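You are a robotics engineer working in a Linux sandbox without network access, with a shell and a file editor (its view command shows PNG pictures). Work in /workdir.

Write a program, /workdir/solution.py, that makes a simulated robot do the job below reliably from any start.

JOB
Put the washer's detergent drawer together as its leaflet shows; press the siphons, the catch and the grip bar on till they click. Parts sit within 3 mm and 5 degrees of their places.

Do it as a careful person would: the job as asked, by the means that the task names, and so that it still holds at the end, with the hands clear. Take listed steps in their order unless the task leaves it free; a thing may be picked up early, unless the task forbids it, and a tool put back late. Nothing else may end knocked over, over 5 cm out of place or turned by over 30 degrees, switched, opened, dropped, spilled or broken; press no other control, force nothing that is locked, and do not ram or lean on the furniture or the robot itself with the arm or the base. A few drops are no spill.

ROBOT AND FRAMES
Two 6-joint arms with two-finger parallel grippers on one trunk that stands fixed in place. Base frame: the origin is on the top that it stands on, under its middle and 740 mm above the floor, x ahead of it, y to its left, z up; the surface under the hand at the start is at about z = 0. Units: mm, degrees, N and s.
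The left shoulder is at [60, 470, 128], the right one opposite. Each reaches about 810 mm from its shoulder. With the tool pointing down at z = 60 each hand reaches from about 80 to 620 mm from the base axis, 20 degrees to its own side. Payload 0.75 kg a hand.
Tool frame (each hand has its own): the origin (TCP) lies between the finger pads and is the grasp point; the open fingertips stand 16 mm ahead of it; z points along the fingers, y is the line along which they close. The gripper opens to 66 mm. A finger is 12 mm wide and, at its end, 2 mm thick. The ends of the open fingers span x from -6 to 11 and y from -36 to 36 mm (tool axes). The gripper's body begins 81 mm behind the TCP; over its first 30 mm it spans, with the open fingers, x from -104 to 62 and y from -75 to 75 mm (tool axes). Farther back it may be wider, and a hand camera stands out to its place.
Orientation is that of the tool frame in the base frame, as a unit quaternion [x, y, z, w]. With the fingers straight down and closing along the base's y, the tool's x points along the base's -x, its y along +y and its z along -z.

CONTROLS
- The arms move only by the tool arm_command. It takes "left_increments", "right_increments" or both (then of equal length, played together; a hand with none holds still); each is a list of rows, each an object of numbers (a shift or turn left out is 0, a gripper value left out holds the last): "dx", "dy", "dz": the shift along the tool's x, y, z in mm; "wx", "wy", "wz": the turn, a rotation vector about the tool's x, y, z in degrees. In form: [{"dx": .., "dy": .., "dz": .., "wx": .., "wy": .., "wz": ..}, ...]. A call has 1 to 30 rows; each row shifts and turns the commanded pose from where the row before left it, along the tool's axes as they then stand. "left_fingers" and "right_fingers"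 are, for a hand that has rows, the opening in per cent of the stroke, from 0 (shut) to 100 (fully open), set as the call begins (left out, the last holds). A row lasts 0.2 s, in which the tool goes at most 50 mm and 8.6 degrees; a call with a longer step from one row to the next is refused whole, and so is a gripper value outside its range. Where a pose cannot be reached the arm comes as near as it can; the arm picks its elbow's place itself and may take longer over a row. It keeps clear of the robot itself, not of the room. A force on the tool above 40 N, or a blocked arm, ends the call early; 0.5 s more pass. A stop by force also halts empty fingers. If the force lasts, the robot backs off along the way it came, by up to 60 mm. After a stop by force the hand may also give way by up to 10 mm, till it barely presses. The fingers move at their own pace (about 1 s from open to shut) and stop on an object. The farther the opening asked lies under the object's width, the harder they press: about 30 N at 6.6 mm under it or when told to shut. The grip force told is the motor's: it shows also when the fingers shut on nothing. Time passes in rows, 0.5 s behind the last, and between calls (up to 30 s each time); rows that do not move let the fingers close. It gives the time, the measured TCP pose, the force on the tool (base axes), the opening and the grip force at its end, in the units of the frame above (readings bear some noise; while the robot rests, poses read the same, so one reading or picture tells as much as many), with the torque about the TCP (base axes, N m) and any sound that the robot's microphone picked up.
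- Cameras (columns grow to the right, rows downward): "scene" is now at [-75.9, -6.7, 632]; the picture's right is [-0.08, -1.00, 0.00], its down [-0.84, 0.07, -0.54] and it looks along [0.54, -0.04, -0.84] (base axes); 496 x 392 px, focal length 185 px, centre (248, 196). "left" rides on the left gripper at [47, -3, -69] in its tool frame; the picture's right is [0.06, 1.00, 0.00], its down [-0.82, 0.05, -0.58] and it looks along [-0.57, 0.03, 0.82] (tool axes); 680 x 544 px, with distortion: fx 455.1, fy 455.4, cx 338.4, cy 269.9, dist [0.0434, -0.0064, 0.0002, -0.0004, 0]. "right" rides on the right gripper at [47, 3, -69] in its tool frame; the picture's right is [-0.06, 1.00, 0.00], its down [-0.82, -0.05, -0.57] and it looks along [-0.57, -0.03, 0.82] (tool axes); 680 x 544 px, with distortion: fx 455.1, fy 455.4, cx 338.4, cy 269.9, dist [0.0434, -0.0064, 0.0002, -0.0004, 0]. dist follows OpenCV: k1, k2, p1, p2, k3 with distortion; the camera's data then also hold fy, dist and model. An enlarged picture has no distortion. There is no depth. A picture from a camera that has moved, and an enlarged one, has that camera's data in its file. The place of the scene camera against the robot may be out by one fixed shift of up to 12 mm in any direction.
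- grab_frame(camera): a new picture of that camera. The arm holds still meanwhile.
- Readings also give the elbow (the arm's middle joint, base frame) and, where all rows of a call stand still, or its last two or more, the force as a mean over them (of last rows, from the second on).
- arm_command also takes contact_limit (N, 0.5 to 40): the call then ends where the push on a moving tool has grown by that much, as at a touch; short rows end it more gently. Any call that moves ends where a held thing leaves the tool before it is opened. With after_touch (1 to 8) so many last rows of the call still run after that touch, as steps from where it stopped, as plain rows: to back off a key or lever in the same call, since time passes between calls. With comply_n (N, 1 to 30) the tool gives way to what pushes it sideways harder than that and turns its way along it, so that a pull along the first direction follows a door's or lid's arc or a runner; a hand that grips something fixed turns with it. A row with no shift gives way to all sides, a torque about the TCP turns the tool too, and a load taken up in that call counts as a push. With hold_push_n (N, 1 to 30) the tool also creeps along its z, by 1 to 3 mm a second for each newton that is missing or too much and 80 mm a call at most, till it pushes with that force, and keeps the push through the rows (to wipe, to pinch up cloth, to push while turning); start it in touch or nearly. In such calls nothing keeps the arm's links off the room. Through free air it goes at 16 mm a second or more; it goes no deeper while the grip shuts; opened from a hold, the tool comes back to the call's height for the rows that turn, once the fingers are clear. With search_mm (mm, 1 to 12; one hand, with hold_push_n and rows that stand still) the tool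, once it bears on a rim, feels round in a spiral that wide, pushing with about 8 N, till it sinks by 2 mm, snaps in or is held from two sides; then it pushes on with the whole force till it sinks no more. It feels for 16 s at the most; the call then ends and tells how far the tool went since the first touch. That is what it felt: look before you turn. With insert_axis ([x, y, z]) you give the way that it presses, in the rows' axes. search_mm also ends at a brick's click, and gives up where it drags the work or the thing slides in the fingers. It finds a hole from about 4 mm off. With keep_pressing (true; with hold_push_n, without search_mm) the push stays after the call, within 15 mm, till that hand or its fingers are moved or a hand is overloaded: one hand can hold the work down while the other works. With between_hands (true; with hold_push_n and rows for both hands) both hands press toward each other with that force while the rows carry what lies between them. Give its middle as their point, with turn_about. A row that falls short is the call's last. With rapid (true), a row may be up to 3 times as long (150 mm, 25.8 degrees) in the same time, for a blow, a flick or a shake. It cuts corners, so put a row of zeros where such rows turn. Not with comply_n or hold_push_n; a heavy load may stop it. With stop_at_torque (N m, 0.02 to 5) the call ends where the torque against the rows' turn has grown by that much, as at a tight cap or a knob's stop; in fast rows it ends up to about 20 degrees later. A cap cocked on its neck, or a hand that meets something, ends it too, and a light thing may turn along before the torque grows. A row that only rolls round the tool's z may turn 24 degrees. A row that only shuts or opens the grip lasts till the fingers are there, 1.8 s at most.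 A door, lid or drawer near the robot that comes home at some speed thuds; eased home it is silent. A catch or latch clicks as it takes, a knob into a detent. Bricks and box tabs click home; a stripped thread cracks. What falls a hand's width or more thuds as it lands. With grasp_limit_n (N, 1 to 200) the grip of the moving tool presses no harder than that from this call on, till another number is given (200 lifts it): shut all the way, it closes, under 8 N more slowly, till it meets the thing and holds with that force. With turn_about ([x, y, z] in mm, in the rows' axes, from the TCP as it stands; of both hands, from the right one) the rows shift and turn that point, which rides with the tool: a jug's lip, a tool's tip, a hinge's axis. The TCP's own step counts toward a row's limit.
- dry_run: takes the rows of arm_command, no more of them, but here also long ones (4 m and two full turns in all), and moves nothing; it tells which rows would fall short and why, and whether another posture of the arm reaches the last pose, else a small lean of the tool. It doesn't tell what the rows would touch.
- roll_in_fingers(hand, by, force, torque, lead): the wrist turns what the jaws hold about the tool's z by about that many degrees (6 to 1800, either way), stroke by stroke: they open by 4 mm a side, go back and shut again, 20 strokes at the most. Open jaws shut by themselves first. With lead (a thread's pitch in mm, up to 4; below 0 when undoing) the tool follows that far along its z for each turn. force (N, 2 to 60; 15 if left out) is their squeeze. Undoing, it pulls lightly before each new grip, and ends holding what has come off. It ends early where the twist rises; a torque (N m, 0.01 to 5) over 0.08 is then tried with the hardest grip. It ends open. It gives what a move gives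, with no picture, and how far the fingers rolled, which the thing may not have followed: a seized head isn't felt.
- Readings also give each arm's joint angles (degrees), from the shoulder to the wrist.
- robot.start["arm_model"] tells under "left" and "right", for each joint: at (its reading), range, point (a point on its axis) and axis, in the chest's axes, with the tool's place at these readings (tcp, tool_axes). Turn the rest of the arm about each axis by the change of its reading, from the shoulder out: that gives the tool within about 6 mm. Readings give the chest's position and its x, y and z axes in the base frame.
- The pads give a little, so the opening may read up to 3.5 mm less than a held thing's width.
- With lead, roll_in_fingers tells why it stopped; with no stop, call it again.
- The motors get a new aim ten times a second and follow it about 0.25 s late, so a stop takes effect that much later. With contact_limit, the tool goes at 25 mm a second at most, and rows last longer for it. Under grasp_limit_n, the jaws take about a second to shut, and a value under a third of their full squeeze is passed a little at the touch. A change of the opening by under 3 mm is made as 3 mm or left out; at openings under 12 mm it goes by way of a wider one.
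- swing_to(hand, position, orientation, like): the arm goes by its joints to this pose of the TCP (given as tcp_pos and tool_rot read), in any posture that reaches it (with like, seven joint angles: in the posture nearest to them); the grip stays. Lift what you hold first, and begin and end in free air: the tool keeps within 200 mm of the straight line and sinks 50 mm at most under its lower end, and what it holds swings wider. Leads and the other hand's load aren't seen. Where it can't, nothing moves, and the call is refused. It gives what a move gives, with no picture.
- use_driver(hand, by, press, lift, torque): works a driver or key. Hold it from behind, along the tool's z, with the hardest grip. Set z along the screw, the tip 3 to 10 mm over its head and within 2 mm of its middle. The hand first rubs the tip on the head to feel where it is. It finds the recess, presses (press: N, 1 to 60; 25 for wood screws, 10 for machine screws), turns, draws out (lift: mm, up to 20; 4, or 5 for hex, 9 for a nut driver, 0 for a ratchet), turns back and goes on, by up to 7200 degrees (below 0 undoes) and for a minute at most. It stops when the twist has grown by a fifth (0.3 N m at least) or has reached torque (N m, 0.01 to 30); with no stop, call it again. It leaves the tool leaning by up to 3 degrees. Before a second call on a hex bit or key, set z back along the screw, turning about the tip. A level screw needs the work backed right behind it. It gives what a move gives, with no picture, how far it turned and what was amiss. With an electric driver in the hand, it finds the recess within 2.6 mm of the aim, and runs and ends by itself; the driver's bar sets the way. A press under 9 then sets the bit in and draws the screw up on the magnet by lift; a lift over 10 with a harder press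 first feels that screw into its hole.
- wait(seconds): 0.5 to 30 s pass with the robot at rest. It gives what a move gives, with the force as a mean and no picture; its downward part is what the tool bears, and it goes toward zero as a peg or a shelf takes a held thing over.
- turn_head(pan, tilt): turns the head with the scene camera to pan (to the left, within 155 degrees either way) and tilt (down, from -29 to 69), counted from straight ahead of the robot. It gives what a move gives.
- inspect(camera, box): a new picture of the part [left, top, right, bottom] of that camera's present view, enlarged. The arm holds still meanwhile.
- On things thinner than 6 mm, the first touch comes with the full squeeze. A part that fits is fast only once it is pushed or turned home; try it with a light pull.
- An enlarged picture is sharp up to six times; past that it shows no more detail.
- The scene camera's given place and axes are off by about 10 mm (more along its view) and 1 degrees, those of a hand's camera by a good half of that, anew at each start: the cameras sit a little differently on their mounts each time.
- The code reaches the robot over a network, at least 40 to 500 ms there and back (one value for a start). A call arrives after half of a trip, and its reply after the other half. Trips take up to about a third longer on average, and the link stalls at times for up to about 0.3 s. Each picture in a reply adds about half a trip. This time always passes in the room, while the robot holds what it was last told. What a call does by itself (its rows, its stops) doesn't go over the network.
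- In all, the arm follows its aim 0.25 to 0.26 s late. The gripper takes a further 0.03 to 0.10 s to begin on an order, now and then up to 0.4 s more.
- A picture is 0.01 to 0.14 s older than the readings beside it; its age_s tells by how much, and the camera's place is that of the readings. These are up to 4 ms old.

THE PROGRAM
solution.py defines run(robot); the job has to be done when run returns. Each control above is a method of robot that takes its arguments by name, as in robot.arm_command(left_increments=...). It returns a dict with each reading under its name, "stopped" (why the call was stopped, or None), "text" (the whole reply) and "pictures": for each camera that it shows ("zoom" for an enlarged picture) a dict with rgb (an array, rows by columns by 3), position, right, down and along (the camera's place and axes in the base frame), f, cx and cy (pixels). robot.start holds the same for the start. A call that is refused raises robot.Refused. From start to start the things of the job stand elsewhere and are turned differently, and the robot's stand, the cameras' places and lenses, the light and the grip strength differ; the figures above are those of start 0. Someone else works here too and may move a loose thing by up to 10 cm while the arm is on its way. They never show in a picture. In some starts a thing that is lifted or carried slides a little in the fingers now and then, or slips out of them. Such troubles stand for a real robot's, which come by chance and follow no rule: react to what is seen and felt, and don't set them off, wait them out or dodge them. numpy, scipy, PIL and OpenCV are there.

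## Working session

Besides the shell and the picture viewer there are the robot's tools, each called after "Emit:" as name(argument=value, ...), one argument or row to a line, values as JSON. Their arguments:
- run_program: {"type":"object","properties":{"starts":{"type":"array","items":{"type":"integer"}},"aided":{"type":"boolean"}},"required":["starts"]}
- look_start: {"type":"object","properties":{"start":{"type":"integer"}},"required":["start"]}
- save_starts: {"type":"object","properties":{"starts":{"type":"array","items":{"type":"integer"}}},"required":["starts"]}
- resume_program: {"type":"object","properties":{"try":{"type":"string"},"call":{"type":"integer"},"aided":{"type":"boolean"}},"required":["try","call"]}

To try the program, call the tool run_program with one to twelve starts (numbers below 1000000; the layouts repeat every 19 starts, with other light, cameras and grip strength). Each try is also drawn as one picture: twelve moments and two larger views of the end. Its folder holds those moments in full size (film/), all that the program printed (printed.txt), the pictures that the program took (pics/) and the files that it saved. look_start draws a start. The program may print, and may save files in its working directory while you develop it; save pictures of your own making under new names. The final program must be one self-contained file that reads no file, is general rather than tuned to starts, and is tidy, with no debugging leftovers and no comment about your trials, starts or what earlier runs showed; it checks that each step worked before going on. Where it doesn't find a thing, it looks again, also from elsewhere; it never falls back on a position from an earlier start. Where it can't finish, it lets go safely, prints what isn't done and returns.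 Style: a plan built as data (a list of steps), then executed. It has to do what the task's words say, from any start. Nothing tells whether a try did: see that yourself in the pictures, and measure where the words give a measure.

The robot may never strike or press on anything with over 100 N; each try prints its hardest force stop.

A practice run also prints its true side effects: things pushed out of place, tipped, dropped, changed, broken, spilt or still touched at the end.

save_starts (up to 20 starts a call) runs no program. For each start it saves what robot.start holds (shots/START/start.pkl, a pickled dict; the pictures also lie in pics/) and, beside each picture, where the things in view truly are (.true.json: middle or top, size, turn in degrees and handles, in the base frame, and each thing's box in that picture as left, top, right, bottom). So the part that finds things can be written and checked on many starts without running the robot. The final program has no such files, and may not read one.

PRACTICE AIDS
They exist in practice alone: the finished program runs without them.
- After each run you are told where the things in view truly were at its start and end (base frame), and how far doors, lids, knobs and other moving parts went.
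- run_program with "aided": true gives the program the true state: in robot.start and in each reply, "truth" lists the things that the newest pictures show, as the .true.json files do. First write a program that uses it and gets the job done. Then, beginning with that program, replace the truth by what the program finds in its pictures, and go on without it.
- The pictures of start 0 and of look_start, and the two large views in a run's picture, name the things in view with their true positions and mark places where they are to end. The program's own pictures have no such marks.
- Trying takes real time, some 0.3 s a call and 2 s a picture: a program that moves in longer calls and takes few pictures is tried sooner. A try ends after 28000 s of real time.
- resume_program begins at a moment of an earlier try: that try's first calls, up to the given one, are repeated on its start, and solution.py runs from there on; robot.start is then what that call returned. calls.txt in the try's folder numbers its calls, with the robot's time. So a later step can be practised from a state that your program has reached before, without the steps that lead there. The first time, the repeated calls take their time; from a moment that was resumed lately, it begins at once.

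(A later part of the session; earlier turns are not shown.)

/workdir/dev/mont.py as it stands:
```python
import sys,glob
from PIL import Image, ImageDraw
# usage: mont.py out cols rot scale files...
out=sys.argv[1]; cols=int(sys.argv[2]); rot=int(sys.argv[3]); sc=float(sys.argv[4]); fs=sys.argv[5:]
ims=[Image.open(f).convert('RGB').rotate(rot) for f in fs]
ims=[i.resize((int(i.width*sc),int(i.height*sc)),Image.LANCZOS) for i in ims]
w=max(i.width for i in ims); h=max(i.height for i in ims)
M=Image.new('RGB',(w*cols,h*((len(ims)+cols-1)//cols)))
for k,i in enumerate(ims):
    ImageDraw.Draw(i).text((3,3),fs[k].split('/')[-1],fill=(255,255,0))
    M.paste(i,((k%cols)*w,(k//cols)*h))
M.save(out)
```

```bash
cd /workdir; d=$(ls -d runs/* | tail -1); cat $d/printed.txt
```

```text
0 2.9 [330.7  99.3 141.6] [ 1.15  0.92 -0.11] [7.4, -11.7, 2.0] [53.9, 21.9, 0.0, 76.3, 0.0, 83.3, 53.7] None
wait 4.7 [330.1 100.2 141.3] [ 1.15  0.8  -0.11] [7.3, -10.3, 0.6] [53.8, 21.6, 0.0, 76.8, 0.0, 82.9, 53.7] None
wait 6.5 [330.1 100.5 141.5] [ 1.03  0.8  -0.11] [6.7, -9.6, 1.2] [53.8, 21.5, 0.0, 76.9, 0.1, 82.9, 53.7] None
wait 8.3 [330.1 100.7 141.7] [1.03 0.8  0.  ] [7.2, -8.4, 0.9] [53.8, 21.5, 0.0, 77.0, 0.1, 82.9, 53.7] None
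zero 9.3 [330.1 100.8 141.8] [1.03 0.8  0.  ] [5.9, -8.5, 0.6] [53.8, 21.4, 0.0, 77.0, 0.1, 82.9, 53.7] None
zero 10.4 [330.1 100.9 141.9] [1.03 0.69 0.  ] [5.4, -8.0, 0.4] [53.8, 21.4, 0.0, 77.0, 0.1, 82.8, 53.7] None
dx 1 11.4 [330.1 101.  142.1] [0.92 0.69 0.  ] [4.8, -6.2, 0.5] [53.8, 21.4, 0.0, 77.0, 0.1, 82.8, 53.7] None
dx 1 12.4 [329.6 100.6 142.2] [ 0.92  0.69 -0.11] [6.6, -8.1, 1.5] [53.9, 21.3, 0.0, 77.1, 0.1, 82.8, 53.7] None
dx 1 13.5 [329.3 100.5 142.3] [ 0.92  0.69 -0.11] [7.4, -10.6, 1.5] [53.9, 21.3, 0.0, 77.1, 0.1, 82.8, 53.8] None
dx 1 14.5 [328.2 100.4 141.9] [ 1.03  0.8  -0.11] [8.4, -11.4, 2.2] [54.0, 21.3, 0.0, 77.3, 0.1, 82.7, 53.9] None
dx 1 15.5 [327.  100.3 141.5] [ 1.03  0.8  -0.11] [8.4, -11.2, 2.6] [54.1, 21.2, 0.0, 77.5, 0.1, 82.7, 54.0] None
dx 1 16.5 [325.9 100.6 140.6] [ 1.15  0.8  -0.11] [8.3, -10.8, 1.5] [54.2, 21.1, 0.0, 77.7, 0.1, 82.5, 54.1] None
dx 1 17.6 [325.7 100.6 140.7] [ 1.15  0.8  -0.11] [8.0, -10.5, 0.1] [54.2, 21.1, 0.0, 77.8, 0.1, 82.5, 54.1] None
dx 1 18.6 [324.3 100.  140.3] [ 1.15  0.8  -0.11] [8.4, -11.5, 1.7] [54.4, 21.0, 0.0, 78.0, 0.1, 82.4, 54.3] None
dx -1 19.6 [324.  100.2 140.4] [ 1.15  0.8  -0.11] [5.7, -8.1, -0.4] [54.5, 20.9, 0.0, 78.1, 0.1, 82.4, 54.3] None
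dx -1 20.6 [324.  100.2 140.6] [ 1.03  0.8  -0.11] [3.1, -4.0, -2.0] [54.5, 20.9, 0.0, 78.1, 0.1, 82.4, 54.3] None
dx -1 21.7 [323.8 100.5 140.9] [ 1.03  0.8  -0.11] [0.0, -1.9, -3.5] [54.5, 20.8, 0.0, 78.1, 0.1, 82.4, 54.3] None
dx -1 22.7 [324.6 100.5 141.3] [ 1.03  0.8  -0.11] [-3.2, 1.3, -5.0] [54.4, 20.8, 0.0, 78.0, 0.1, 82.4, 54.2] None
dx -1 23.7 [325.3 100.7 141.8] [ 0.92  0.69 -0.11] [-1.8, 1.9, -5.0] [54.3, 20.8, 0.0, 78.0, 0.1, 82.4, 54.1] None
dx -1 24.8 [325.9 100.6 143.1] [ 0.8   0.69 -0.11] [-2.6, 2.2, -4.9] [54.2, 20.8, 0.0, 77.7, 0.1, 82.5, 54.1] None
dx -1 25.7 [326.7 100.9 143.5] [ 0.8   0.57 -0.11] [-2.4, 2.6, -4.5] [54.1, 20.8, 0.0, 77.7, 0.1, 82.6, 54.0] None
dx -1 26.8 [328.1  99.9 145.9] [ 0.46  0.46 -0.11] [-4.7, 4.9, -3.8] [54.1, 20.8, 0.0, 77.2, 0.1, 82.6, 53.9] None
dx -1 27.8 [329.5 100.1 147.5] [ 0.34  0.34 -0.11] [-3.9, 5.8, -4.8] [53.9, 20.8, 0.0, 76.9, 0.1, 82.7, 53.7] None
dx -1 28.8 [330.1  99.9 148.1] [ 0.23  0.23 -0.11] [-5.1, 6.1, -4.0] [53.8, 20.8, 0.0, 76.8, 0.1, 82.8, 53.7] None
dx -1 29.8 [330.7 100.  148.4] [ 0.23  0.23 -0.11] [-5.1, 6.4, -4.8] [53.8, 20.8, 0.0, 76.8, 0.1, 82.8, 53.6] None
dx -1 30.9 [331.4 100.1 149.3] [ 0.11  0.23 -0.11] [-5.2, 6.3, -3.8] [53.7, 20.8, 0.0, 76.6, 0.1, 82.8, 53.5] None
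dx 4 31.9 [331.1  99.8 149.4] [ 0.11  0.11 -0.11] [1.6, -1.6, 0.6] [53.7, 20.8, 0.0, 76.6, 0.1, 82.8, 53.6] None
dy 1 32.9 [330.9 100.  148.8] [ 0.23  0.23 -0.11] [4.3, -6.8, 2.3] [53.8, 20.7, 0.0, 76.7, 0.1, 82.8, 53.6] None
dy 1 34.0 [330.3 100.6 148. ] [ 0.34  0.34 -0.11] [5.7, -7.8, 2.4] [53.8, 20.7, 0.0, 76.9, 0.1, 82.8, 53.6] None
dy 1 35.0 [330.1 101.2 146.6] [ 0.34  0.34 -0.11] [6.2, -8.0, 2.2] [53.7, 20.7, 0.0, 77.2, 0.1, 82.7, 53.6] None
dy 1 36.0 [329.1 102.8 144.3] [ 0.69  0.57 -0.11] [6.4, -9.1, 2.8] [53.7, 20.7, 0.0, 77.6, 0.1, 82.6, 53.6] None
dy 1 37.1 [329.4 103.9 143.1] [ 0.8   0.69 -0.11] [6.7, -10.9, 2.1] [53.6, 20.7, 0.0, 77.9, 0.1, 82.5, 53.4] None
dy 1 38.1 [329.3 104.3 142.6] [ 0.92  0.69 -0.11] [8.0, -10.3, 2.0] [53.6, 20.6, 0.0, 78.1, 0.1, 82.4, 53.4] None
dy 1 39.1 [330.2 105.7 142.2] [ 0.92  0.8  -0.11] [7.0, -11.6, 2.0] [53.4, 20.6, 0.0, 78.2, 0.1, 82.4, 53.2] None
dy 1 40.1 [330.2 106.1 141.9] [ 0.92  0.8  -0.11] [8.1, -11.9, 2.1] [53.3, 20.6, 0.0, 78.3, 0.1, 82.4, 53.2] None
dy -1 41.1 [330.2 106.4 142.1] [ 0.92  0.8  -0.11] [7.0, -9.2, 1.5] [53.3, 20.5, 0.0, 78.3, 0.1, 82.3, 53.2] None
dy -1 42.2 [330.2 106.4 142.2] [ 0.92  0.8  -0.11] [4.5, -5.3, -0.1] [53.3, 20.5, 0.0, 78.4, 0.1, 82.3, 53.2] None
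dy -1 43.2 [329.7 105.8 142.4] [ 0.92  0.8  -0.11] [0.7, -1.7, -2.1] [53.4, 20.5, 0.0, 78.4, 0.1, 82.3, 53.3] None
dy -1 44.3 [329.7 105.6 142.7] [ 0.8   0.69 -0.11] [-1.2, 2.8, -4.3] [53.5, 20.5, 0.0, 78.3, 0.1, 82.3, 53.3] None
dy -1 45.4 [329.4 105.4 143. ] [ 0.8   0.69 -0.11] [-1.4, 2.7, -3.1] [53.5, 20.4, 0.0, 78.3, 0.1, 82.3, 53.3] None
dy -1 46.4 [329.4 105.1 143.4] [ 0.69  0.57 -0.11] [-1.7, 3.0, -4.4] [53.5, 20.4, 0.0, 78.2, 0.1, 82.3, 53.3] None
dy -1 47.4 [329.5 103.5 145.3] [ 0.46  0.46 -0.11] [-2.9, 5.0, -3.9] [53.6, 20.4, 0.0, 77.9, 0.1, 82.4, 53.5] None
dy -1 48.5 [330.1 102.5 146.7] [ 0.23  0.46 -0.11] [-4.2, 4.9, -4.7] [53.6, 20.4, 0.0, 77.6, 0.1, 82.5, 53.5] None
dy -1 49.5 [330.3 102.1 148.2] [ 0.23  0.34 -0.11] [-4.3, 7.5, -3.6] [53.7, 20.4, 0.0, 77.4, 0.1, 82.5, 53.5] None
dy -1 50.5 [330.3 101.3 149.3] [ 0.11  0.23 -0.11] [-4.3, 7.2, -4.2] [53.7, 20.4, 0.0, 77.1, 0.1, 82.7, 53.5] None
dy -1 51.7 [329.6  99.7 150.7] [-0.11  0.11 -0.11] [-5.1, 6.7, -4.4] [53.9, 20.4, 0.0, 76.9, 0.1, 82.7, 53.8] None
dy -1 52.8 [329.6  98.3 152.6] [-0.34 -0.11 -0.11] [-6.0, 8.6, -4.0] [54.0, 20.4, 0.0, 76.4, 0.1, 82.9, 53.9] None
dy 4 53.8 [329.7  98.3 152.7] [-0.34 -0.11 -0.11] [2.5, -3.8, 1.9] [54.0, 20.4, 0.0, 76.4, 0.1, 82.9, 53.8] None
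dz 1 54.8 [329.7  98.7 152.3] [-0.23  0.   -0.11] [2.3, -5.8, 4.0] [54.0, 20.4, 0.0, 76.5, 0.1, 82.9, 53.8] None
dz 1 55.8 [329.3  99.2 150.6] [-0.11  0.   -0.11] [3.5, -5.9, 2.8] [54.0, 20.4, 0.0, 76.8, 0.1, 82.7, 53.8] None
dz 1 56.8 [329.4  99.1 149.8] [-0.23  0.   -0.11] [4.2, -5.8, 3.3] [53.9, 20.4, 0.0, 77.0, 0.1, 82.4, 53.8] None
dz 1 57.8 [329.2  99.9 147.9] [ 0.    0.11 -0.11] [4.6, -5.7, 3.5] [53.9, 20.4, 0.0, 77.4, 0.1, 82.2, 53.8] None
dz 1 58.8 [329.3  99.8 147.5] [-0.11  0.11 -0.11] [3.6, -5.1, 3.2] [53.9, 20.4, 0.0, 77.5, 0.1, 82.1, 53.8] None
dz 1 59.8 [329.3  99.9 146.6] [-0.11  0.   -0.11] [3.3, -5.0, 4.0] [53.9, 20.4, 0.0, 77.6, 0.1, 81.9, 53.8] None
dz 1 60.9 [329.2  99.9 146.4] [-0.11  0.   -0.11] [-0.6, 0.8, 1.6] [53.9, 20.4, 0.0, 77.7, 0.1, 81.9, 53.8] None
dz 1 61.9 [329.6  99.5 146.3] [-0.34 -0.11 -0.11] [0.8, -1.7, 2.3] [53.9, 20.4, 0.0, 77.7, 0.1, 81.7, 53.8] None
dz -1 62.9 [329.8  99.3 145.8] [-0.34 -0.11 -0.11] [0.6, -1.2, 0.7] [53.9, 20.4, 0.0, 77.8, 0.1, 81.6, 53.8] None
dz -1 63.9 [329.8  99.4 145.7] [-0.34 -0.11  0.  ] [-0.1, 0.3, -0.4] [53.9, 20.4, 0.0, 77.8, 0.1, 81.6, 53.8] None
dz -1 65.0 [329.4  99.8 145.8] [-0.11  0.    0.  ] [-1.0, 1.6, -1.3] [53.9, 20.4, 0.0, 77.8, 0.1, 81.7, 53.8] None
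dz -1 66.0 [329.1 100.3 145.9] [0.   0.11 0.  ] [-2.6, 4.0, -3.0] [53.9, 20.4, 0.0, 77.7, 0.1, 82.0, 53.8] None
dz -1 67.0 [328.9 100.8 145.9] [0.11 0.23 0.  ] [-1.7, 3.5, -3.5] [53.9, 20.4, 0.0, 77.7, 0.1, 82.1, 53.8] None
dz -1 68.1 [328.8 100.8 146.1] [0.11 0.23 0.  ] [-3.8, 4.9, -2.4] [53.9, 20.4, 0.0, 77.6, 0.1, 82.2, 53.8] None
dz -1 69.1 [328.6 101.2 146.4] [0.23 0.23 0.  ] [-4.6, 5.5, -3.1] [53.9, 20.4, 0.0, 77.6, 0.1, 82.4, 53.8] None
dz -1 70.1 [328.6 100.9 148.2] [0.23 0.23 0.  ] [-4.9, 5.9, -3.6] [53.9, 20.4, 0.0, 77.3, 0.1, 82.6, 53.8] None
dz -1 71.1 [329.3 100.2 149.6] [0.11 0.23 0.  ] [-4.6, 6.2, -4.3] [53.9, 20.4, 0.0, 77.0, 0.1, 82.8, 53.8] None
dz -1 72.1 [329.3 100.6 150.4] [0.23 0.23 0.  ] [-4.7, 6.9, -4.4] [53.9, 20.4, 0.0, 76.9, 0.1, 83.0, 53.8] None
dz -1 73.2 [329.2 100.8 150.7] [0.23 0.23 0.  ] [-5.4, 5.4, -4.6] [53.9, 20.4, 0.0, 76.8, 0.1, 83.1, 53.8] None
dz -1 74.2 [328.9 100.9 151.4] [0.23 0.34 0.  ] [-5.5, 5.4, -3.8] [53.9, 20.4, 0.0, 76.7, 0.1, 83.3, 53.8] None
dz 4 75.2 [329.5 100.1 151.5] [0.11 0.23 0.  ] [0.8, 0.4, 1.3] [53.9, 20.4, 0.0, 76.6, 0.1, 83.1, 53.8] None
wz 0.5 76.2 [329.7  99.9 151.4] [ 0.    0.11 -0.34] [2.0, -1.5, 1.3] [53.9, 20.4, 0.0, 76.7, 0.1, 83.0, 53.5] None
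wz 0.5 77.3 [329.7  99.9 151.3] [ 0.    0.11 -0.69] [2.1, -3.0, 2.5] [53.9, 20.4, 0.0, 76.7, 0.1, 83.0, 53.1] None
wz 0.5 78.3 [329.8  99.8 151.2] [-0.11  0.11 -1.26] [3.7, -4.7, 1.9] [53.9, 20.4, 0.0, 76.7, 0.1, 82.9, 52.5] None
wz 0.5 79.3 [329.9  99.6 151. ] [-0.11  0.   -1.83] [2.9, -4.6, 2.5] [53.9, 20.4, 0.0, 76.8, 0.1, 82.8, 52.0] None
wz -0.5 80.3 [329.8  99.6 151. ] [-0.11  0.11 -1.83] [2.3, -2.9, 1.4] [53.9, 20.4, 0.0, 76.8, 0.1, 82.8, 52.0] None
wz -0.5 81.4 [329.9  99.6 150.9] [-0.11  0.   -1.26] [2.9, -5.5, 2.0] [53.9, 20.4, 0.0, 76.8, 0.1, 82.7, 52.5] None
wz -0.5 82.5 [329.9  99.6 150.7] [-0.11  0.   -0.8 ] [5.4, -5.6, 2.9] [53.9, 20.4, 0.0, 76.9, 0.1, 82.7, 53.0] None
wz -0.5 83.5 [329.8  99.7 150.6] [-0.11  0.   -0.46] [1.7, -4.3, 1.6] [53.9, 20.4, 0.0, 76.9, 0.1, 82.7, 53.4] None
wz -0.5 84.5 [329.8  99.7 150.5] [-0.11  0.    0.34] [2.2, -3.6, 1.4] [53.9, 20.4, 0.0, 76.9, 0.1, 82.6, 54.1] None
wz -0.5 85.5 [330.   99.9 150.3] [-0.11  0.    0.57] [2.3, -3.3, 1.7] [53.9, 20.4, 0.0, 76.9, 0.1, 82.6, 54.4] None
```

```bash
cd /workdir; cat > dev/k0.py <<'E'
import numpy as np, cv2
from scipy.spatial.transform import Rotation as Rot
np.set_printoptions(precision=2,suppress=True,linewidth=200)
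def rot(v): return cv2.Rodrigues(np.radians(np.asarray(v,float)))[0]
def rotvec(R): return np.degrees(Rot.from_matrix(R[:3,:3]).as_rotvec())
def Rx(a): return rot([a,0,0])
def Ry(a): return rot([0,a,0])
def Rz(a): return rot([0,0,a])
def frame(p=(0,0,0),R=None):
    T=np.eye(4); T[:3,3]=p
    if R is not None: T[:3,:3]=R
    return T
def inv(T): return frame(-T[:3,:3].T@T[:3,3],T[:3,:3].T)
DOWN=np.diag([-1.,1,-1])
LO=np.array([-175,-104,2,-175,-105,-175.]); HI=np.array([175,70,178,175,126,175.])
UP,FORE,HAND,CR=np.hypot(300,60),300.,200.,np.degrees(np.arctan2(60,300))
def fk(h,q):
    s=1 if h=='right' else -1
    A=Rz(s*q[0]); F=A@Ry(q[1]+q[2]); R=F@Rz(s*q[3])@Ry(q[4])@Rz(s*q[5])
    return frame(np.array([60,-470*s,128.])+UP*(A@Ry(q[1]+CR))[:,2]+FORE*F[:,2]+HAND*R[:,2],R)
def ik(h,T,near=None):
    s=1 if h=='right' else -1
    w=T[:3,3]-HAND*T[:3,2]-[60,-470*s,128.]; d=np.linalg.norm(w)
    if d>UP+FORE-1 or d<30: return None
    az=np.degrees(np.arctan2(w[1],w[0])); b=np.degrees(np.arctan2(np.hypot(*w[:2]),w[2]))
    a1=np.degrees(np.arccos((UP**2+d*d-FORE**2)/(2*UP*d))); a2=np.degrees(np.arccos((FORE**2+d*d-UP**2)/(2*FORE*d)))
    q2=b-a1-CR; W=(Rz(az)@Ry(b+a2)).T@T[:3,:3]
    q=np.array([s*az,q2,b+a2-q2,s*np.degrees(np.arctan2(W[1,2],W[0,2])),np.degrees(np.arccos(np.clip(W[2,2],-1,1))),s*np.degrees(np.arctan2(W[2,1],-W[2,0]))])
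    return q if (q>LO).all() and (q<HI).all() else None
def tcp(r,h): return frame(r[h+'_tcp_pos'],Rot.from_quat(r[h+'_tool_rot']).as_matrix())
def camT(c):
    U,_,V=np.linalg.svd(np.stack([c['right'],c['down'],c['along']],1)); return frame(c['position'],U@V)
def row(A,B):
    d=inv(A)@B; return dict(zip(('dx','dy','dz','wx','wy','wz'),map(float,[*d[:3,3],*rotvec(d)])))
class B:
    def __init__(s,robot):
        s.robot=robot; s.r=robot.start; s.cmd={h:tcp(s.r,h) for h in ('left','right')}
        s.M={h:inv(tcp(s.r,h))@camT(s.r['pictures'][h]) for h in s.cmd}
    def play(s,h,Ts,**k):
        rs=[row(a,b) for a,b in zip([s.cmd[h]]+Ts,Ts)]; s.cmd[h]=Ts[-1]
        while rs:
            s.r=s.robot.arm_command(**{h+'_increments':rs[:30]},**k); rs=rs[30:]
            if s.r['stopped']: print('STOP',s.r['stopped'])
    def go(s,h,T,**k):
        q0,q1=ik(h,s.cmd[h]),ik(h,T)
        if q1 is None: print('unreachable',T[:3,3]); return False
        n=1
        while True:
            Ts=[fk(h,q0+(q1-q0)*i/n) for i in range(n+1)]
            if all(np.linalg.norm(a[:3,3]-b[:3,3])<45 and np.linalg.norm(rotvec(inv(a)@b))<8 for a,b in zip(Ts,Ts[1:])): break
            n+=1
        s.play(h,Ts[1:]+[Ts[-1]],**k); return True
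    def look_pose(s,h,P,dist,az,el):
        a,e=np.radians([az,el])
        z=np.array([np.cos(a)*np.cos(e),np.sin(a)*np.cos(e),-np.sin(e)])
        x=np.array([-np.sin(a),np.cos(a),0]); y=np.cross(z,x)
        return frame(np.array(P)-dist*z,np.stack([x,y,z],1))@inv(s.M[h])
    def zoom(s,h,P,w):
        C=tcp(s.r,h)@s.M[h]; d=(inv(C)@[*P,1])[:3]
        u,v=338.4+455*d[0]/d[2],269.9+455*d[1]/d[2]; a=max(57,min(339,w/2*455/d[2])); b=a*.8
        u=min(max(u,a),680-a); v=min(max(v,b),544-b)
        return s.robot.inspect(camera=h,box=[int(u-a),int(v-b),int(u+a),int(v+b)])
E
cat > /tmp/t.py <<'E'
exec(open('/workdir/dev/k0.py').read())
import pickle
for k in range(4):
    d=pickle.load(open(f'/workdir/shots/{k}/start.pkl','rb'))
    for h in ('left','right'):
        q=np.delete(d['arm_model'][h]['at'],2); print(fk(h,q)[:3,3]-d[h+'_tcp_pos'], ik(h,tcp(d,h))-q, (inv(tcp(d,h))@camT(d['pictures'][h]))[:3,3],d['pictures'][h]['f'],d['pictures'][h]['cx'])
    print(d['pictures']['scene']['position'],d['pictures']['scene']['f'],d['chest position'],d['head pan, tilt'])
E
python3 /tmp/t.py
python3 dev/mont.py /tmp/m.png 4 0 1 shots/{1,2,3,4,7,12,15,18}/pics/000_scene.png
```

```text
[ 0.07 -0.26 -0.51] [-0.01 -0.14  0.15  0.   -0.09  0.07] [ 47.26  -3.5  -69.76] 455.1 338.4
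[ 0.32  0.4  -0.05] [-0.02 -0.16  0.18  0.03 -0.11  0.04] [ 47.25   3.47 -69.75] 455.1 338.4
[-75.9  -6.7 632. ] 184.7 [0.1, 0.0, 128.2] [-4.6, 57.3]
[-0.18 -0.34 -0.48] [-0.   -0.02 -0.06 -0.1   0.08  0.  ] [ 47.31  -3.02 -69.47] 455.1 338.4
[ 0.19 -0.01 -0.18] [ 0.02 -0.06  0.02  0.   -0.02  0.02] [ 47.35   3.24 -69.15] 455.1 338.4
[-67.6  -4.7 641.1] 200.4 [-0.0, -0.0, 128.0] [-2.9, 51.4]
[ 0.23 -0.38 -0.49] [ 0.04 -0.13  0.11 -0.11 -0.03  0.05] [ 46.52  -2.51 -69.25] 455.1 338.4
[ 0.41  0.24 -0.2 ] [ 0.06 -0.09  0.08 -0.06 -0.    0.04] [ 46.48   2.15 -69.13] 455.1 338.4
[-78.2  -5.5 629.7] 224.8 [-0.0, -0.1, 127.9] [-3.8, 58.9]
[ 0.15 -0.53 -0.43] [ 0.   -0.2   0.28 -0.04 -0.09  0.01] [ 47.71  -3.25 -70.06] 455.1 338.4
[ 0.24  0.27 -0.26] [ 0.02 -0.07  0.03 -0.06  0.03  0.02] [ 47.11   3.78 -69.44] 455.1 338.4
[-73.   -7.4 635.2] 257.4 [-0.1, -0.1, 127.9] [-4.9, 55.2]
```

View /tmp/m.png

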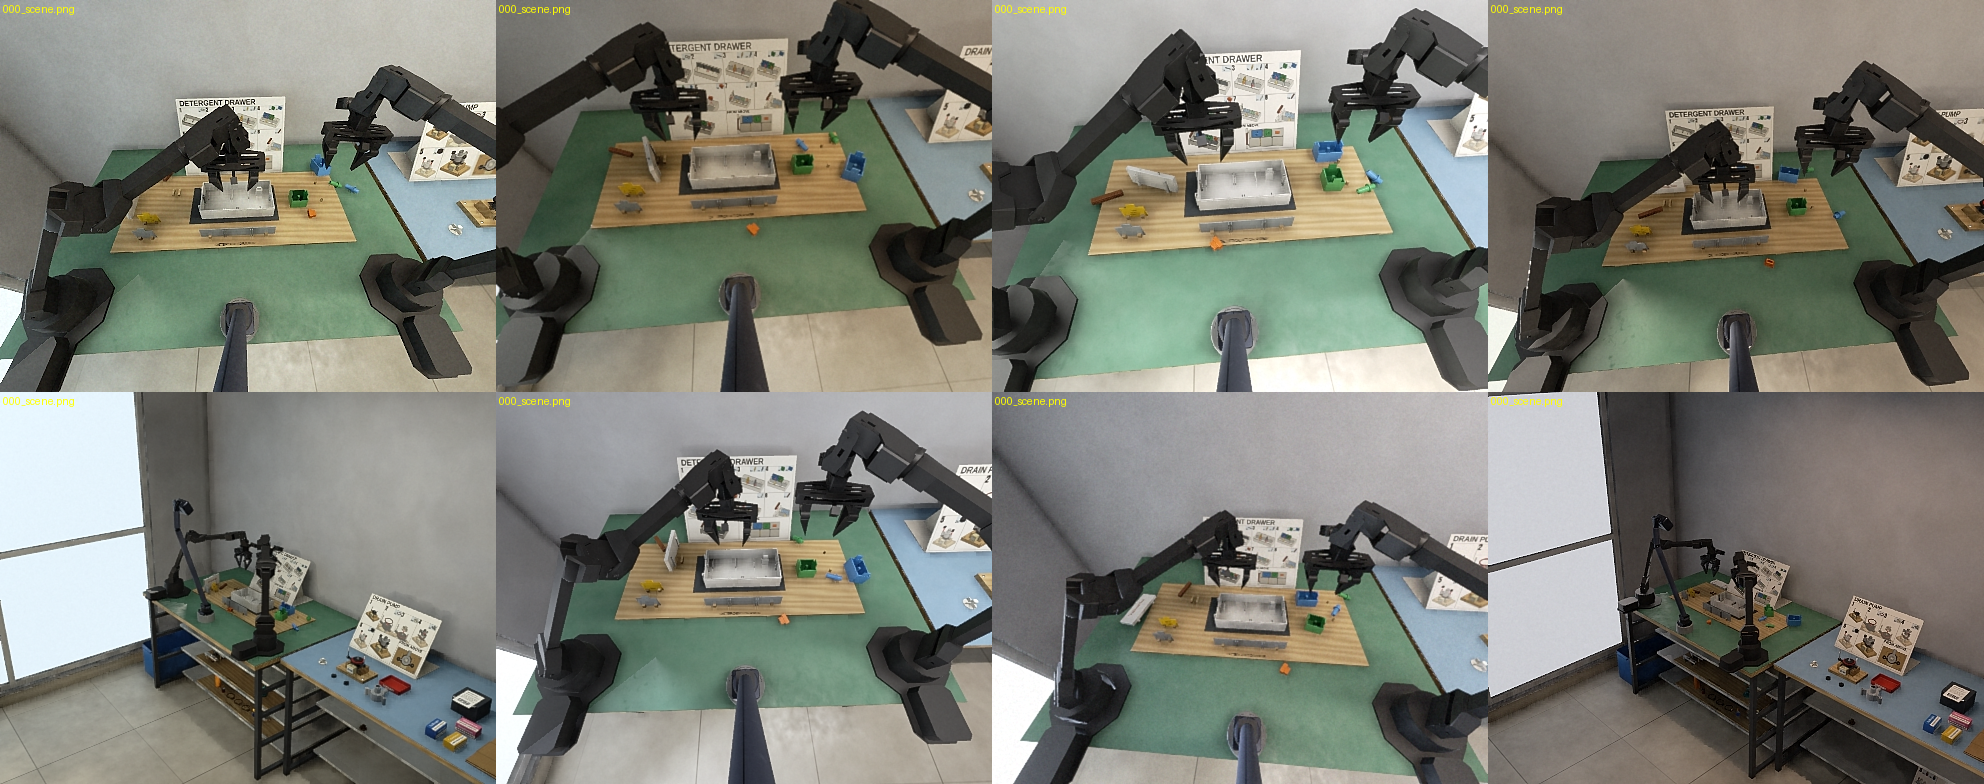

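```bash
cd /workdir; cat > /tmp/t.py <<'E'
exec(open('/workdir/dev/k0.py').read())
import pickle
for k in range(19):
    d=pickle.load(open(f'/workdir/shots/{k}/start.pkl','rb'))
    print(k,d['pictures']['scene']['position'],d['pictures']['scene']['f'],d.get('head pan, tilt'),d['left_tcp_pos'],d['right_tcp_pos'],d['pictures']['left']['f'],d['pictures']['left']['rgb'].mean((0,1)))
E
python3 /tmp/t.py
cat dev/k0.py > solution.py; cat >> solution.py <<'E'
def run(robot):
    b=B(robot)
    park={'left':frame([250,400,300],DOWN),'right':frame([250,-400,300],DOWN)}
    b.go('right',park['right'])
    def tour(h,items):
        for name,P,dist,views,zooms in items:
            for az,el in views:
                T=b.look_pose(h,P,dist,az,el)
                if ik(h,T) is None: print('skip',name,az,el); continue
                up=b.cmd[h].copy(); up[2,3]=max(up[2,3],200)
                if ik(h,up) is not None: b.go(h,up)
                b.go(h,T)
                for Q,w in zooms:
                    b.zoom(h,Q or P,w); print('PIC',name,az,el,Q,w)
        b.go(h,park[h])
    tour('left',[
      ('body',(389,30,40),270,[(0,60),(-50,50),(-90,50),(-130,60),(0,88)],[(None,400),((389,130,50),150),((389,-110,50),150)]),
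      ('body',(389,60,40),230,[(-170,60),(40,65)],[(None,340),((389,130,50),150),((330,40,50),110)]),
      ('long',(251,30,33),250,[(0,50),(-60,50),(-10,85)],[((251,0,33),330),((251,45,40),70)]),
      ('flap',(290,310,40),230,[(0,40),(-60,45),(60,45),(-90,70)],[(None,150)]),
      ('panel',(440,255,45),250,[(0,45),(-60,45),(60,55),(-90,60),(100,70),(0,85)],[(None,220)]),
    ])
    tour('right',[
      ('body',(389,-30,40),270,[(0,60),(50,50),(90,50),(130,60)],[(None,400),((389,130,50),150),((410,-90,50),110)]),
      ('panel',(440,239,45),420,[(75,30)],[(None,200)]),
      ('cups',(400,-300,35),240,[(0,50),(60,50),(-60,55),(120,55),(0,88)],[((400,-258,39),120),((343,-392,39),140),((427,-345,22),80)]),
      ('sip',(529,-379,22),220,[(0,50),(-50,55),(50,50)],[(None,80)]),
      ('catch',(233,-298,18),220,[(0,50),(60,45),(-50,55),(120,50),(140,40),(0,88)],[(None,60)]),
    ])
E
```

```text
0 [-75.9  -6.7 632. ] 184.7 [-4.6, 57.3] [348.3, 66.5, 230.2] [289.1, -204.2, 310.5] 455.1 [107.   100.69  91.7 ]
1 [-67.6  -4.7 641.1] 200.4 [-2.9, 51.4] [290.2, 9.3, 229.7] [311.9, -279.1, 278.1] 455.1 [130.13 119.37 100.21]
2 [-78.2  -5.5 629.7] 224.8 [-3.8, 58.9] [334.2, 118.2, 231.6] [308.6, -173.9, 269.2] 455.1 [99.55 90.82 71.67]
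3 [-73.   -7.4 635.2] 257.4 [-4.9, 55.2] [287.7, 39.7, 272.6] [311.7, -279.5, 281.0] 455.1 [127.98 118.93 102.45]
4 [-65.4  -5.5 643.7] 203.9 [-3.3, 49.8] [290.1, 16.3, 230.3] [278.0, -219.3, 323.4] 455.1 [102.9   94.7   83.15]
5 [-1874.1   453.7  1410.5] 538.5 None [289.3, 18.9, 229.3] [300.5, -329.2, 277.7] 455.1 [111.87 104.06  95.64]
6 [-77.8   5.  630.1] 247.8 [3.5, 58.6] [289.2, 26.0, 229.5] [403.9, -326.0, 231.5] 455.1 [103.07 100.29  90.22]
7 [-1531.6 -2419.8  1352.7] 538.5 None [341.3, 96.7, 231.4] [281.2, -215.2, 295.7] 455.1 [123.24 120.37 107.82]
8 [-1510.    615.2  1497.6] 538.5 None [348.4, 67.2, 230.0] [401.5, -268.4, 232.0] 455.1 [105.67  98.84  88.16]
9 [-1938.9   547.5  1249.9] 538.5 None [342.8, 90.1, 230.7] [296.8, -193.7, 257.8] 455.1 [96.94 92.24 81.87]
10 [-75.2   0.6 632.4] 253.3 [0.4, 57.0] [334.8, 115.9, 266.6] [342.8, -239.7, 267.5] 455.1 [128.21 119.39 105.62]
11 [-1718.8   526.4  1474.2] 538.5 None [289.8, 14.5, 228.9] [277.7, -220.1, 303.9] 455.1 [127.44 123.12 109.47]
12 [-76.5  -1.6 631.2] 211.2 [-1.1, 57.8] [353.7, 34.8, 214.2] [302.3, -184.9, 288.6] 455.1 [105.14  98.34  90.27]
13 [-1236.4   647.2  1495.1] 538.5 None [336.2, 110.5, 231.0] [351.6, -225.2, 231.9] 455.1 [121.18 115.62 100.27]
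14 [-234.4  889.9 1177.6] 307.1 None [348.4, 66.9, 230.2] [343.7, -238.7, 263.1] 455.1 [119.87 111.41  97.41]
15 [-62.4   9.4 648.3] 191.3 [5.5, 47.1] [348.3, 65.8, 230.7] [298.8, -190.9, 284.4] 455.1 [123.66 114.86 102.95]
16 [-67.7 -10.  641.5] 232.7 [-6.2, 51.2] [289.7, 18.8, 230.3] [288.7, -303.1, 330.1] 455.1 [128.42 118.01 100.22]
17 [-1881.9   245.3  1539.7] 538.5 None [350.3, 58.5, 230.3] [386.5, -359.1, 270.0] 455.1 [108.61  98.8   82.16]
18 [-1755.  -2197.5  1546.4] 538.5 None [329.0, 132.4, 231.1] [317.1, -156.5, 232.0] 455.1 [107.82  95.85  80.83]
```

Emit:
run_program(
  starts=[0],
)

```text
start 0: the program ran to its end; ended at 216 s after 149 calls; force stops 0; side effects: none; picture: runs/007_start0/film.png
truly, at the start (base frame, mm): long divider middle [251.0, 0.0, 33.0], turned -90.0 degrees; short divider middle [259.0, 310.0, 40.0], turned -90.0 degrees; liquid flap middle [319.0, 310.0, 40.0], turned -90.0 degrees; softener cup middle [343.0, -392.0, 39.0], turned -58.0 degrees; bleach cup middle [400.0, -258.0, 39.0], turned -94.0 degrees; front panel middle [449.0, 239.0, 46.0], turned -90.0 degrees; softener siphon middle [427.0, -345.0, 22.0], turned -104.0 degrees; bleach siphon middle [529.0, -379.0, 22.0], turned 24.0 degrees; release catch middle [233.0, -298.0, 18.0], turned 58.0 degrees; grip bar middle [419.0, 287.0, 17.0], turned -104.0 degrees; drawer body middle [389.0, 3.0, 37.0], turned -90.0 degrees; detergent drawer board middle [379.0, 10.0, 12.0], turned -90.0 degrees; detergent drawer leaflet middle [649.0, 10.0, 133.0], turned -90.0 degrees
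truly, at the end (base frame, mm): long divider middle [251.0, 0.0, 33.0], turned -90.0 degrees; short divider middle [259.0, 310.0, 40.0], turned -90.0 degrees; liquid flap middle [319.0, 310.0, 40.0], turned -90.0 degrees; softener cup middle [343.0, -392.0, 39.0], turned -58.0 degrees; bleach cup middle [400.0, -258.0, 39.0], turned -94.0 degrees; front panel middle [449.0, 239.0, 46.0], turned -90.0 degrees; softener siphon middle [427.0, -345.0, 22.0], turned -104.0 degrees; bleach siphon middle [529.0, -379.0, 22.0], turned 24.0 degrees; release catch middle [233.0, -298.0, 18.0], turned 58.0 degrees; grip bar middle [419.0, 287.0, 17.0], turned -104.0 degrees
PIC body 0 60 None 400
PIC body 0 60 (389, 130, 50) 150
PIC body 0 60 (389, -110, 50) 150
PIC body -50 50 None 400
PIC body -50 50 (389, 130, 50) 150
PIC body -50 50 (389, -110, 50) 150
PIC body -90 50 None 400
PIC body -90 50 (389, 130, 50) 150
PIC body -90 50 (389, -110, 50) 150
PIC body -130 60 None 400
PIC body -130 60 (389, 130, 50) 150
PIC body -130 60 (389, -110, 50) 150
skip body 0 88
PIC body -170 60 None 340
PIC body -170 60 (389, 130, 50) 150
PIC body -170 60 (330, 40, 50) 110
PIC body 40 65 None 340
PIC body 40 65 (389, 130, 50) 150
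PIC body 40 65 (330, 40, 50) 110
PIC long 0 50 (251, 0, 33) 330
PIC long 0 50 (251, 45, 40) 70
PIC long -60 50 (251, 0, 33) 330
PIC long -60 50 (251, 45, 40) 70
PIC long -10 85 (251, 0, 33) 330
PIC long -10 85 (251, 45, 40) 70
PIC flap 0 40 None 150
PIC flap -60 45 None 150
PIC flap 60 45 None 150
PIC flap -90 70 None 150
PIC panel 0 45 None 220
PIC panel -60 45 None 220
PIC panel 60 55 None 220
PIC panel -90 60 None 220
PIC panel 100 70 None 220
PIC panel 0 85 None 220
PIC body 0 60 None 400
PIC body 0 60 (389, 130, 50) 150
PIC body 0 60 (410, -90, 50) 110
PIC body 50 50 None 400
PIC body 50 50 (389, 130, 50) 150
PIC body 50 50 (410, -90, 50) 110
PIC body 90 50 None 400
PIC body 90 50 (389, 130, 50) 150
PIC body 90 50 (410, -90, 50) 110
PIC body 130 60 None 400
PIC body 130 60 (389, 130, 50) 150
PIC body 130 60 (410, -90, 50) 110
PIC panel 75 30 None 200
PIC cups 0 50 (400, -258, 39) 120
PIC cups 0 50 (343, -392, 39) 140
PIC cups 0 50 (427, -345, 22) 80
PIC cups 60 50 (400, -258, 39) 120
PIC cups 60 50 (343, -392, 39) 140
PIC cups 60 50 (427, -345, 22) 80
PIC cups -60 55 (400, -258, 39) 120
PIC cups -60 55 (343, -392, 39) 140
PIC cups -60 55 (427, -345, 22) 80
PIC cups 120 55 (400, -258, 39) 120
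PIC cups 120 55 (343, -392, 39) 140
PIC cups 120 55 (427, -345, 22) 80
PIC cups 0 88 (400, -258, 39) 120
PIC cups 0 88 (343, -392, 39) 140
PIC cups 0 88 (427, -345, 22) 80
PIC sip 0 50 None 80
PIC sip -50 55 None 80
PIC sip 50 50 None 80
PIC catch 0 50 None 60
PIC catch 60 45 None 60
PIC catch -50 55 None 60
PIC catch 120 50 None 60
PIC catch 140 40 None 60
PIC catch 0 88 None 60
```

```bash
cd /workdir; d=$(ls -d runs/* | tail -1); grep -v PIC $d/printed.txt; python3 dev/mont.py /tmp/m.png 10 180 0.3 $(ls $d/pics/*zoom.png)
```

```text
skip body 0 88
```

View /tmp/m.png

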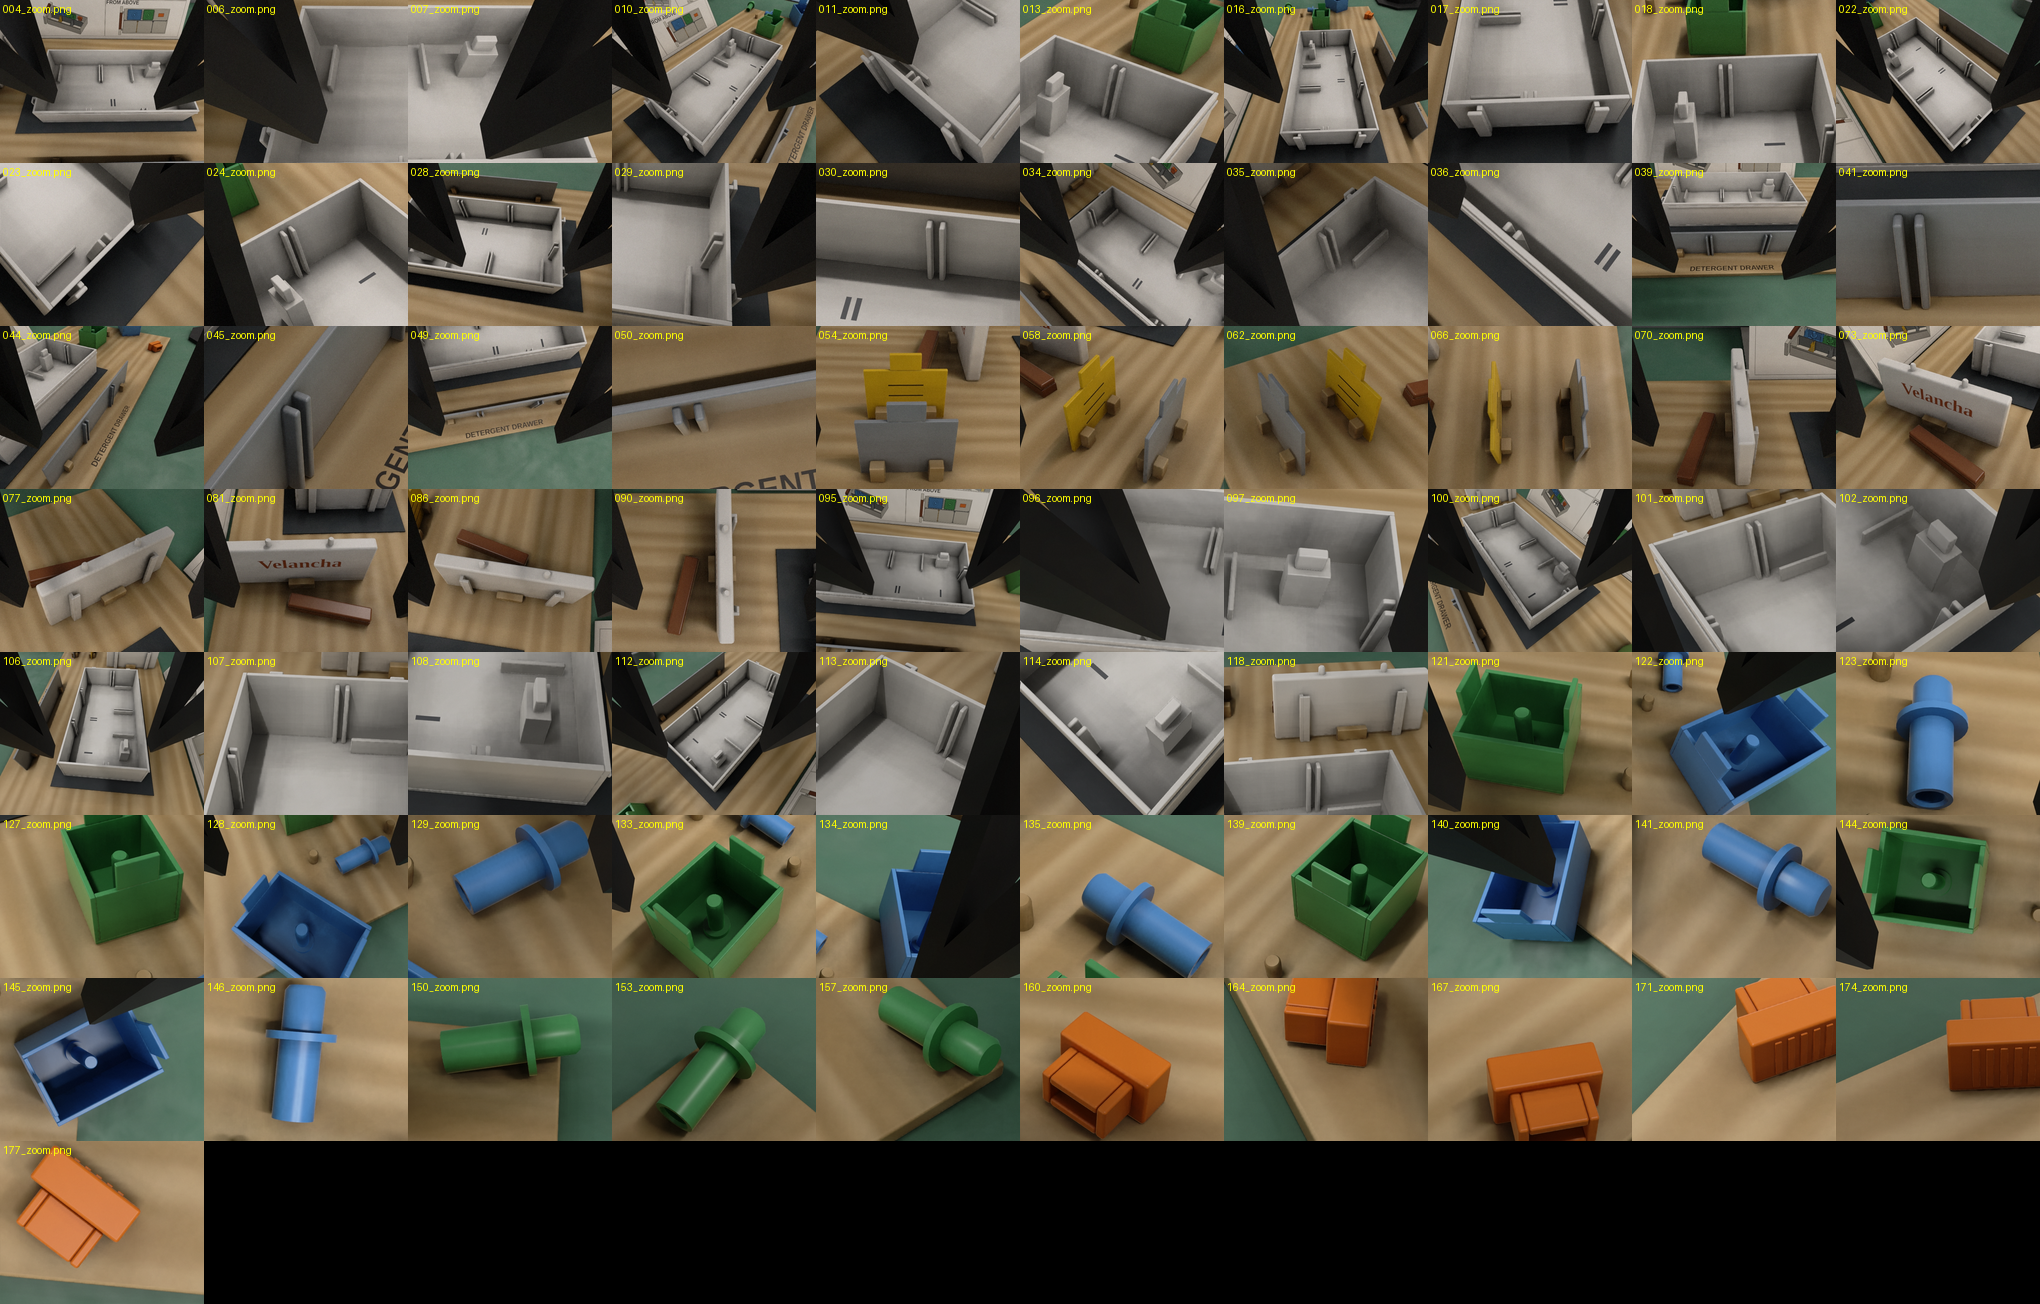

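```bash
cd /workdir/runs/007_start0/pics; python3 ../../../dev/mont.py /tmp/m.png 3 180 1 {016,017,018,029,030,041}_zoom.png;  python3 ../../../dev/mont.py /tmp/m2.png 3 180 1 {086,118,090,160,123,133}_zoom.png
```

```text
(no output)
```

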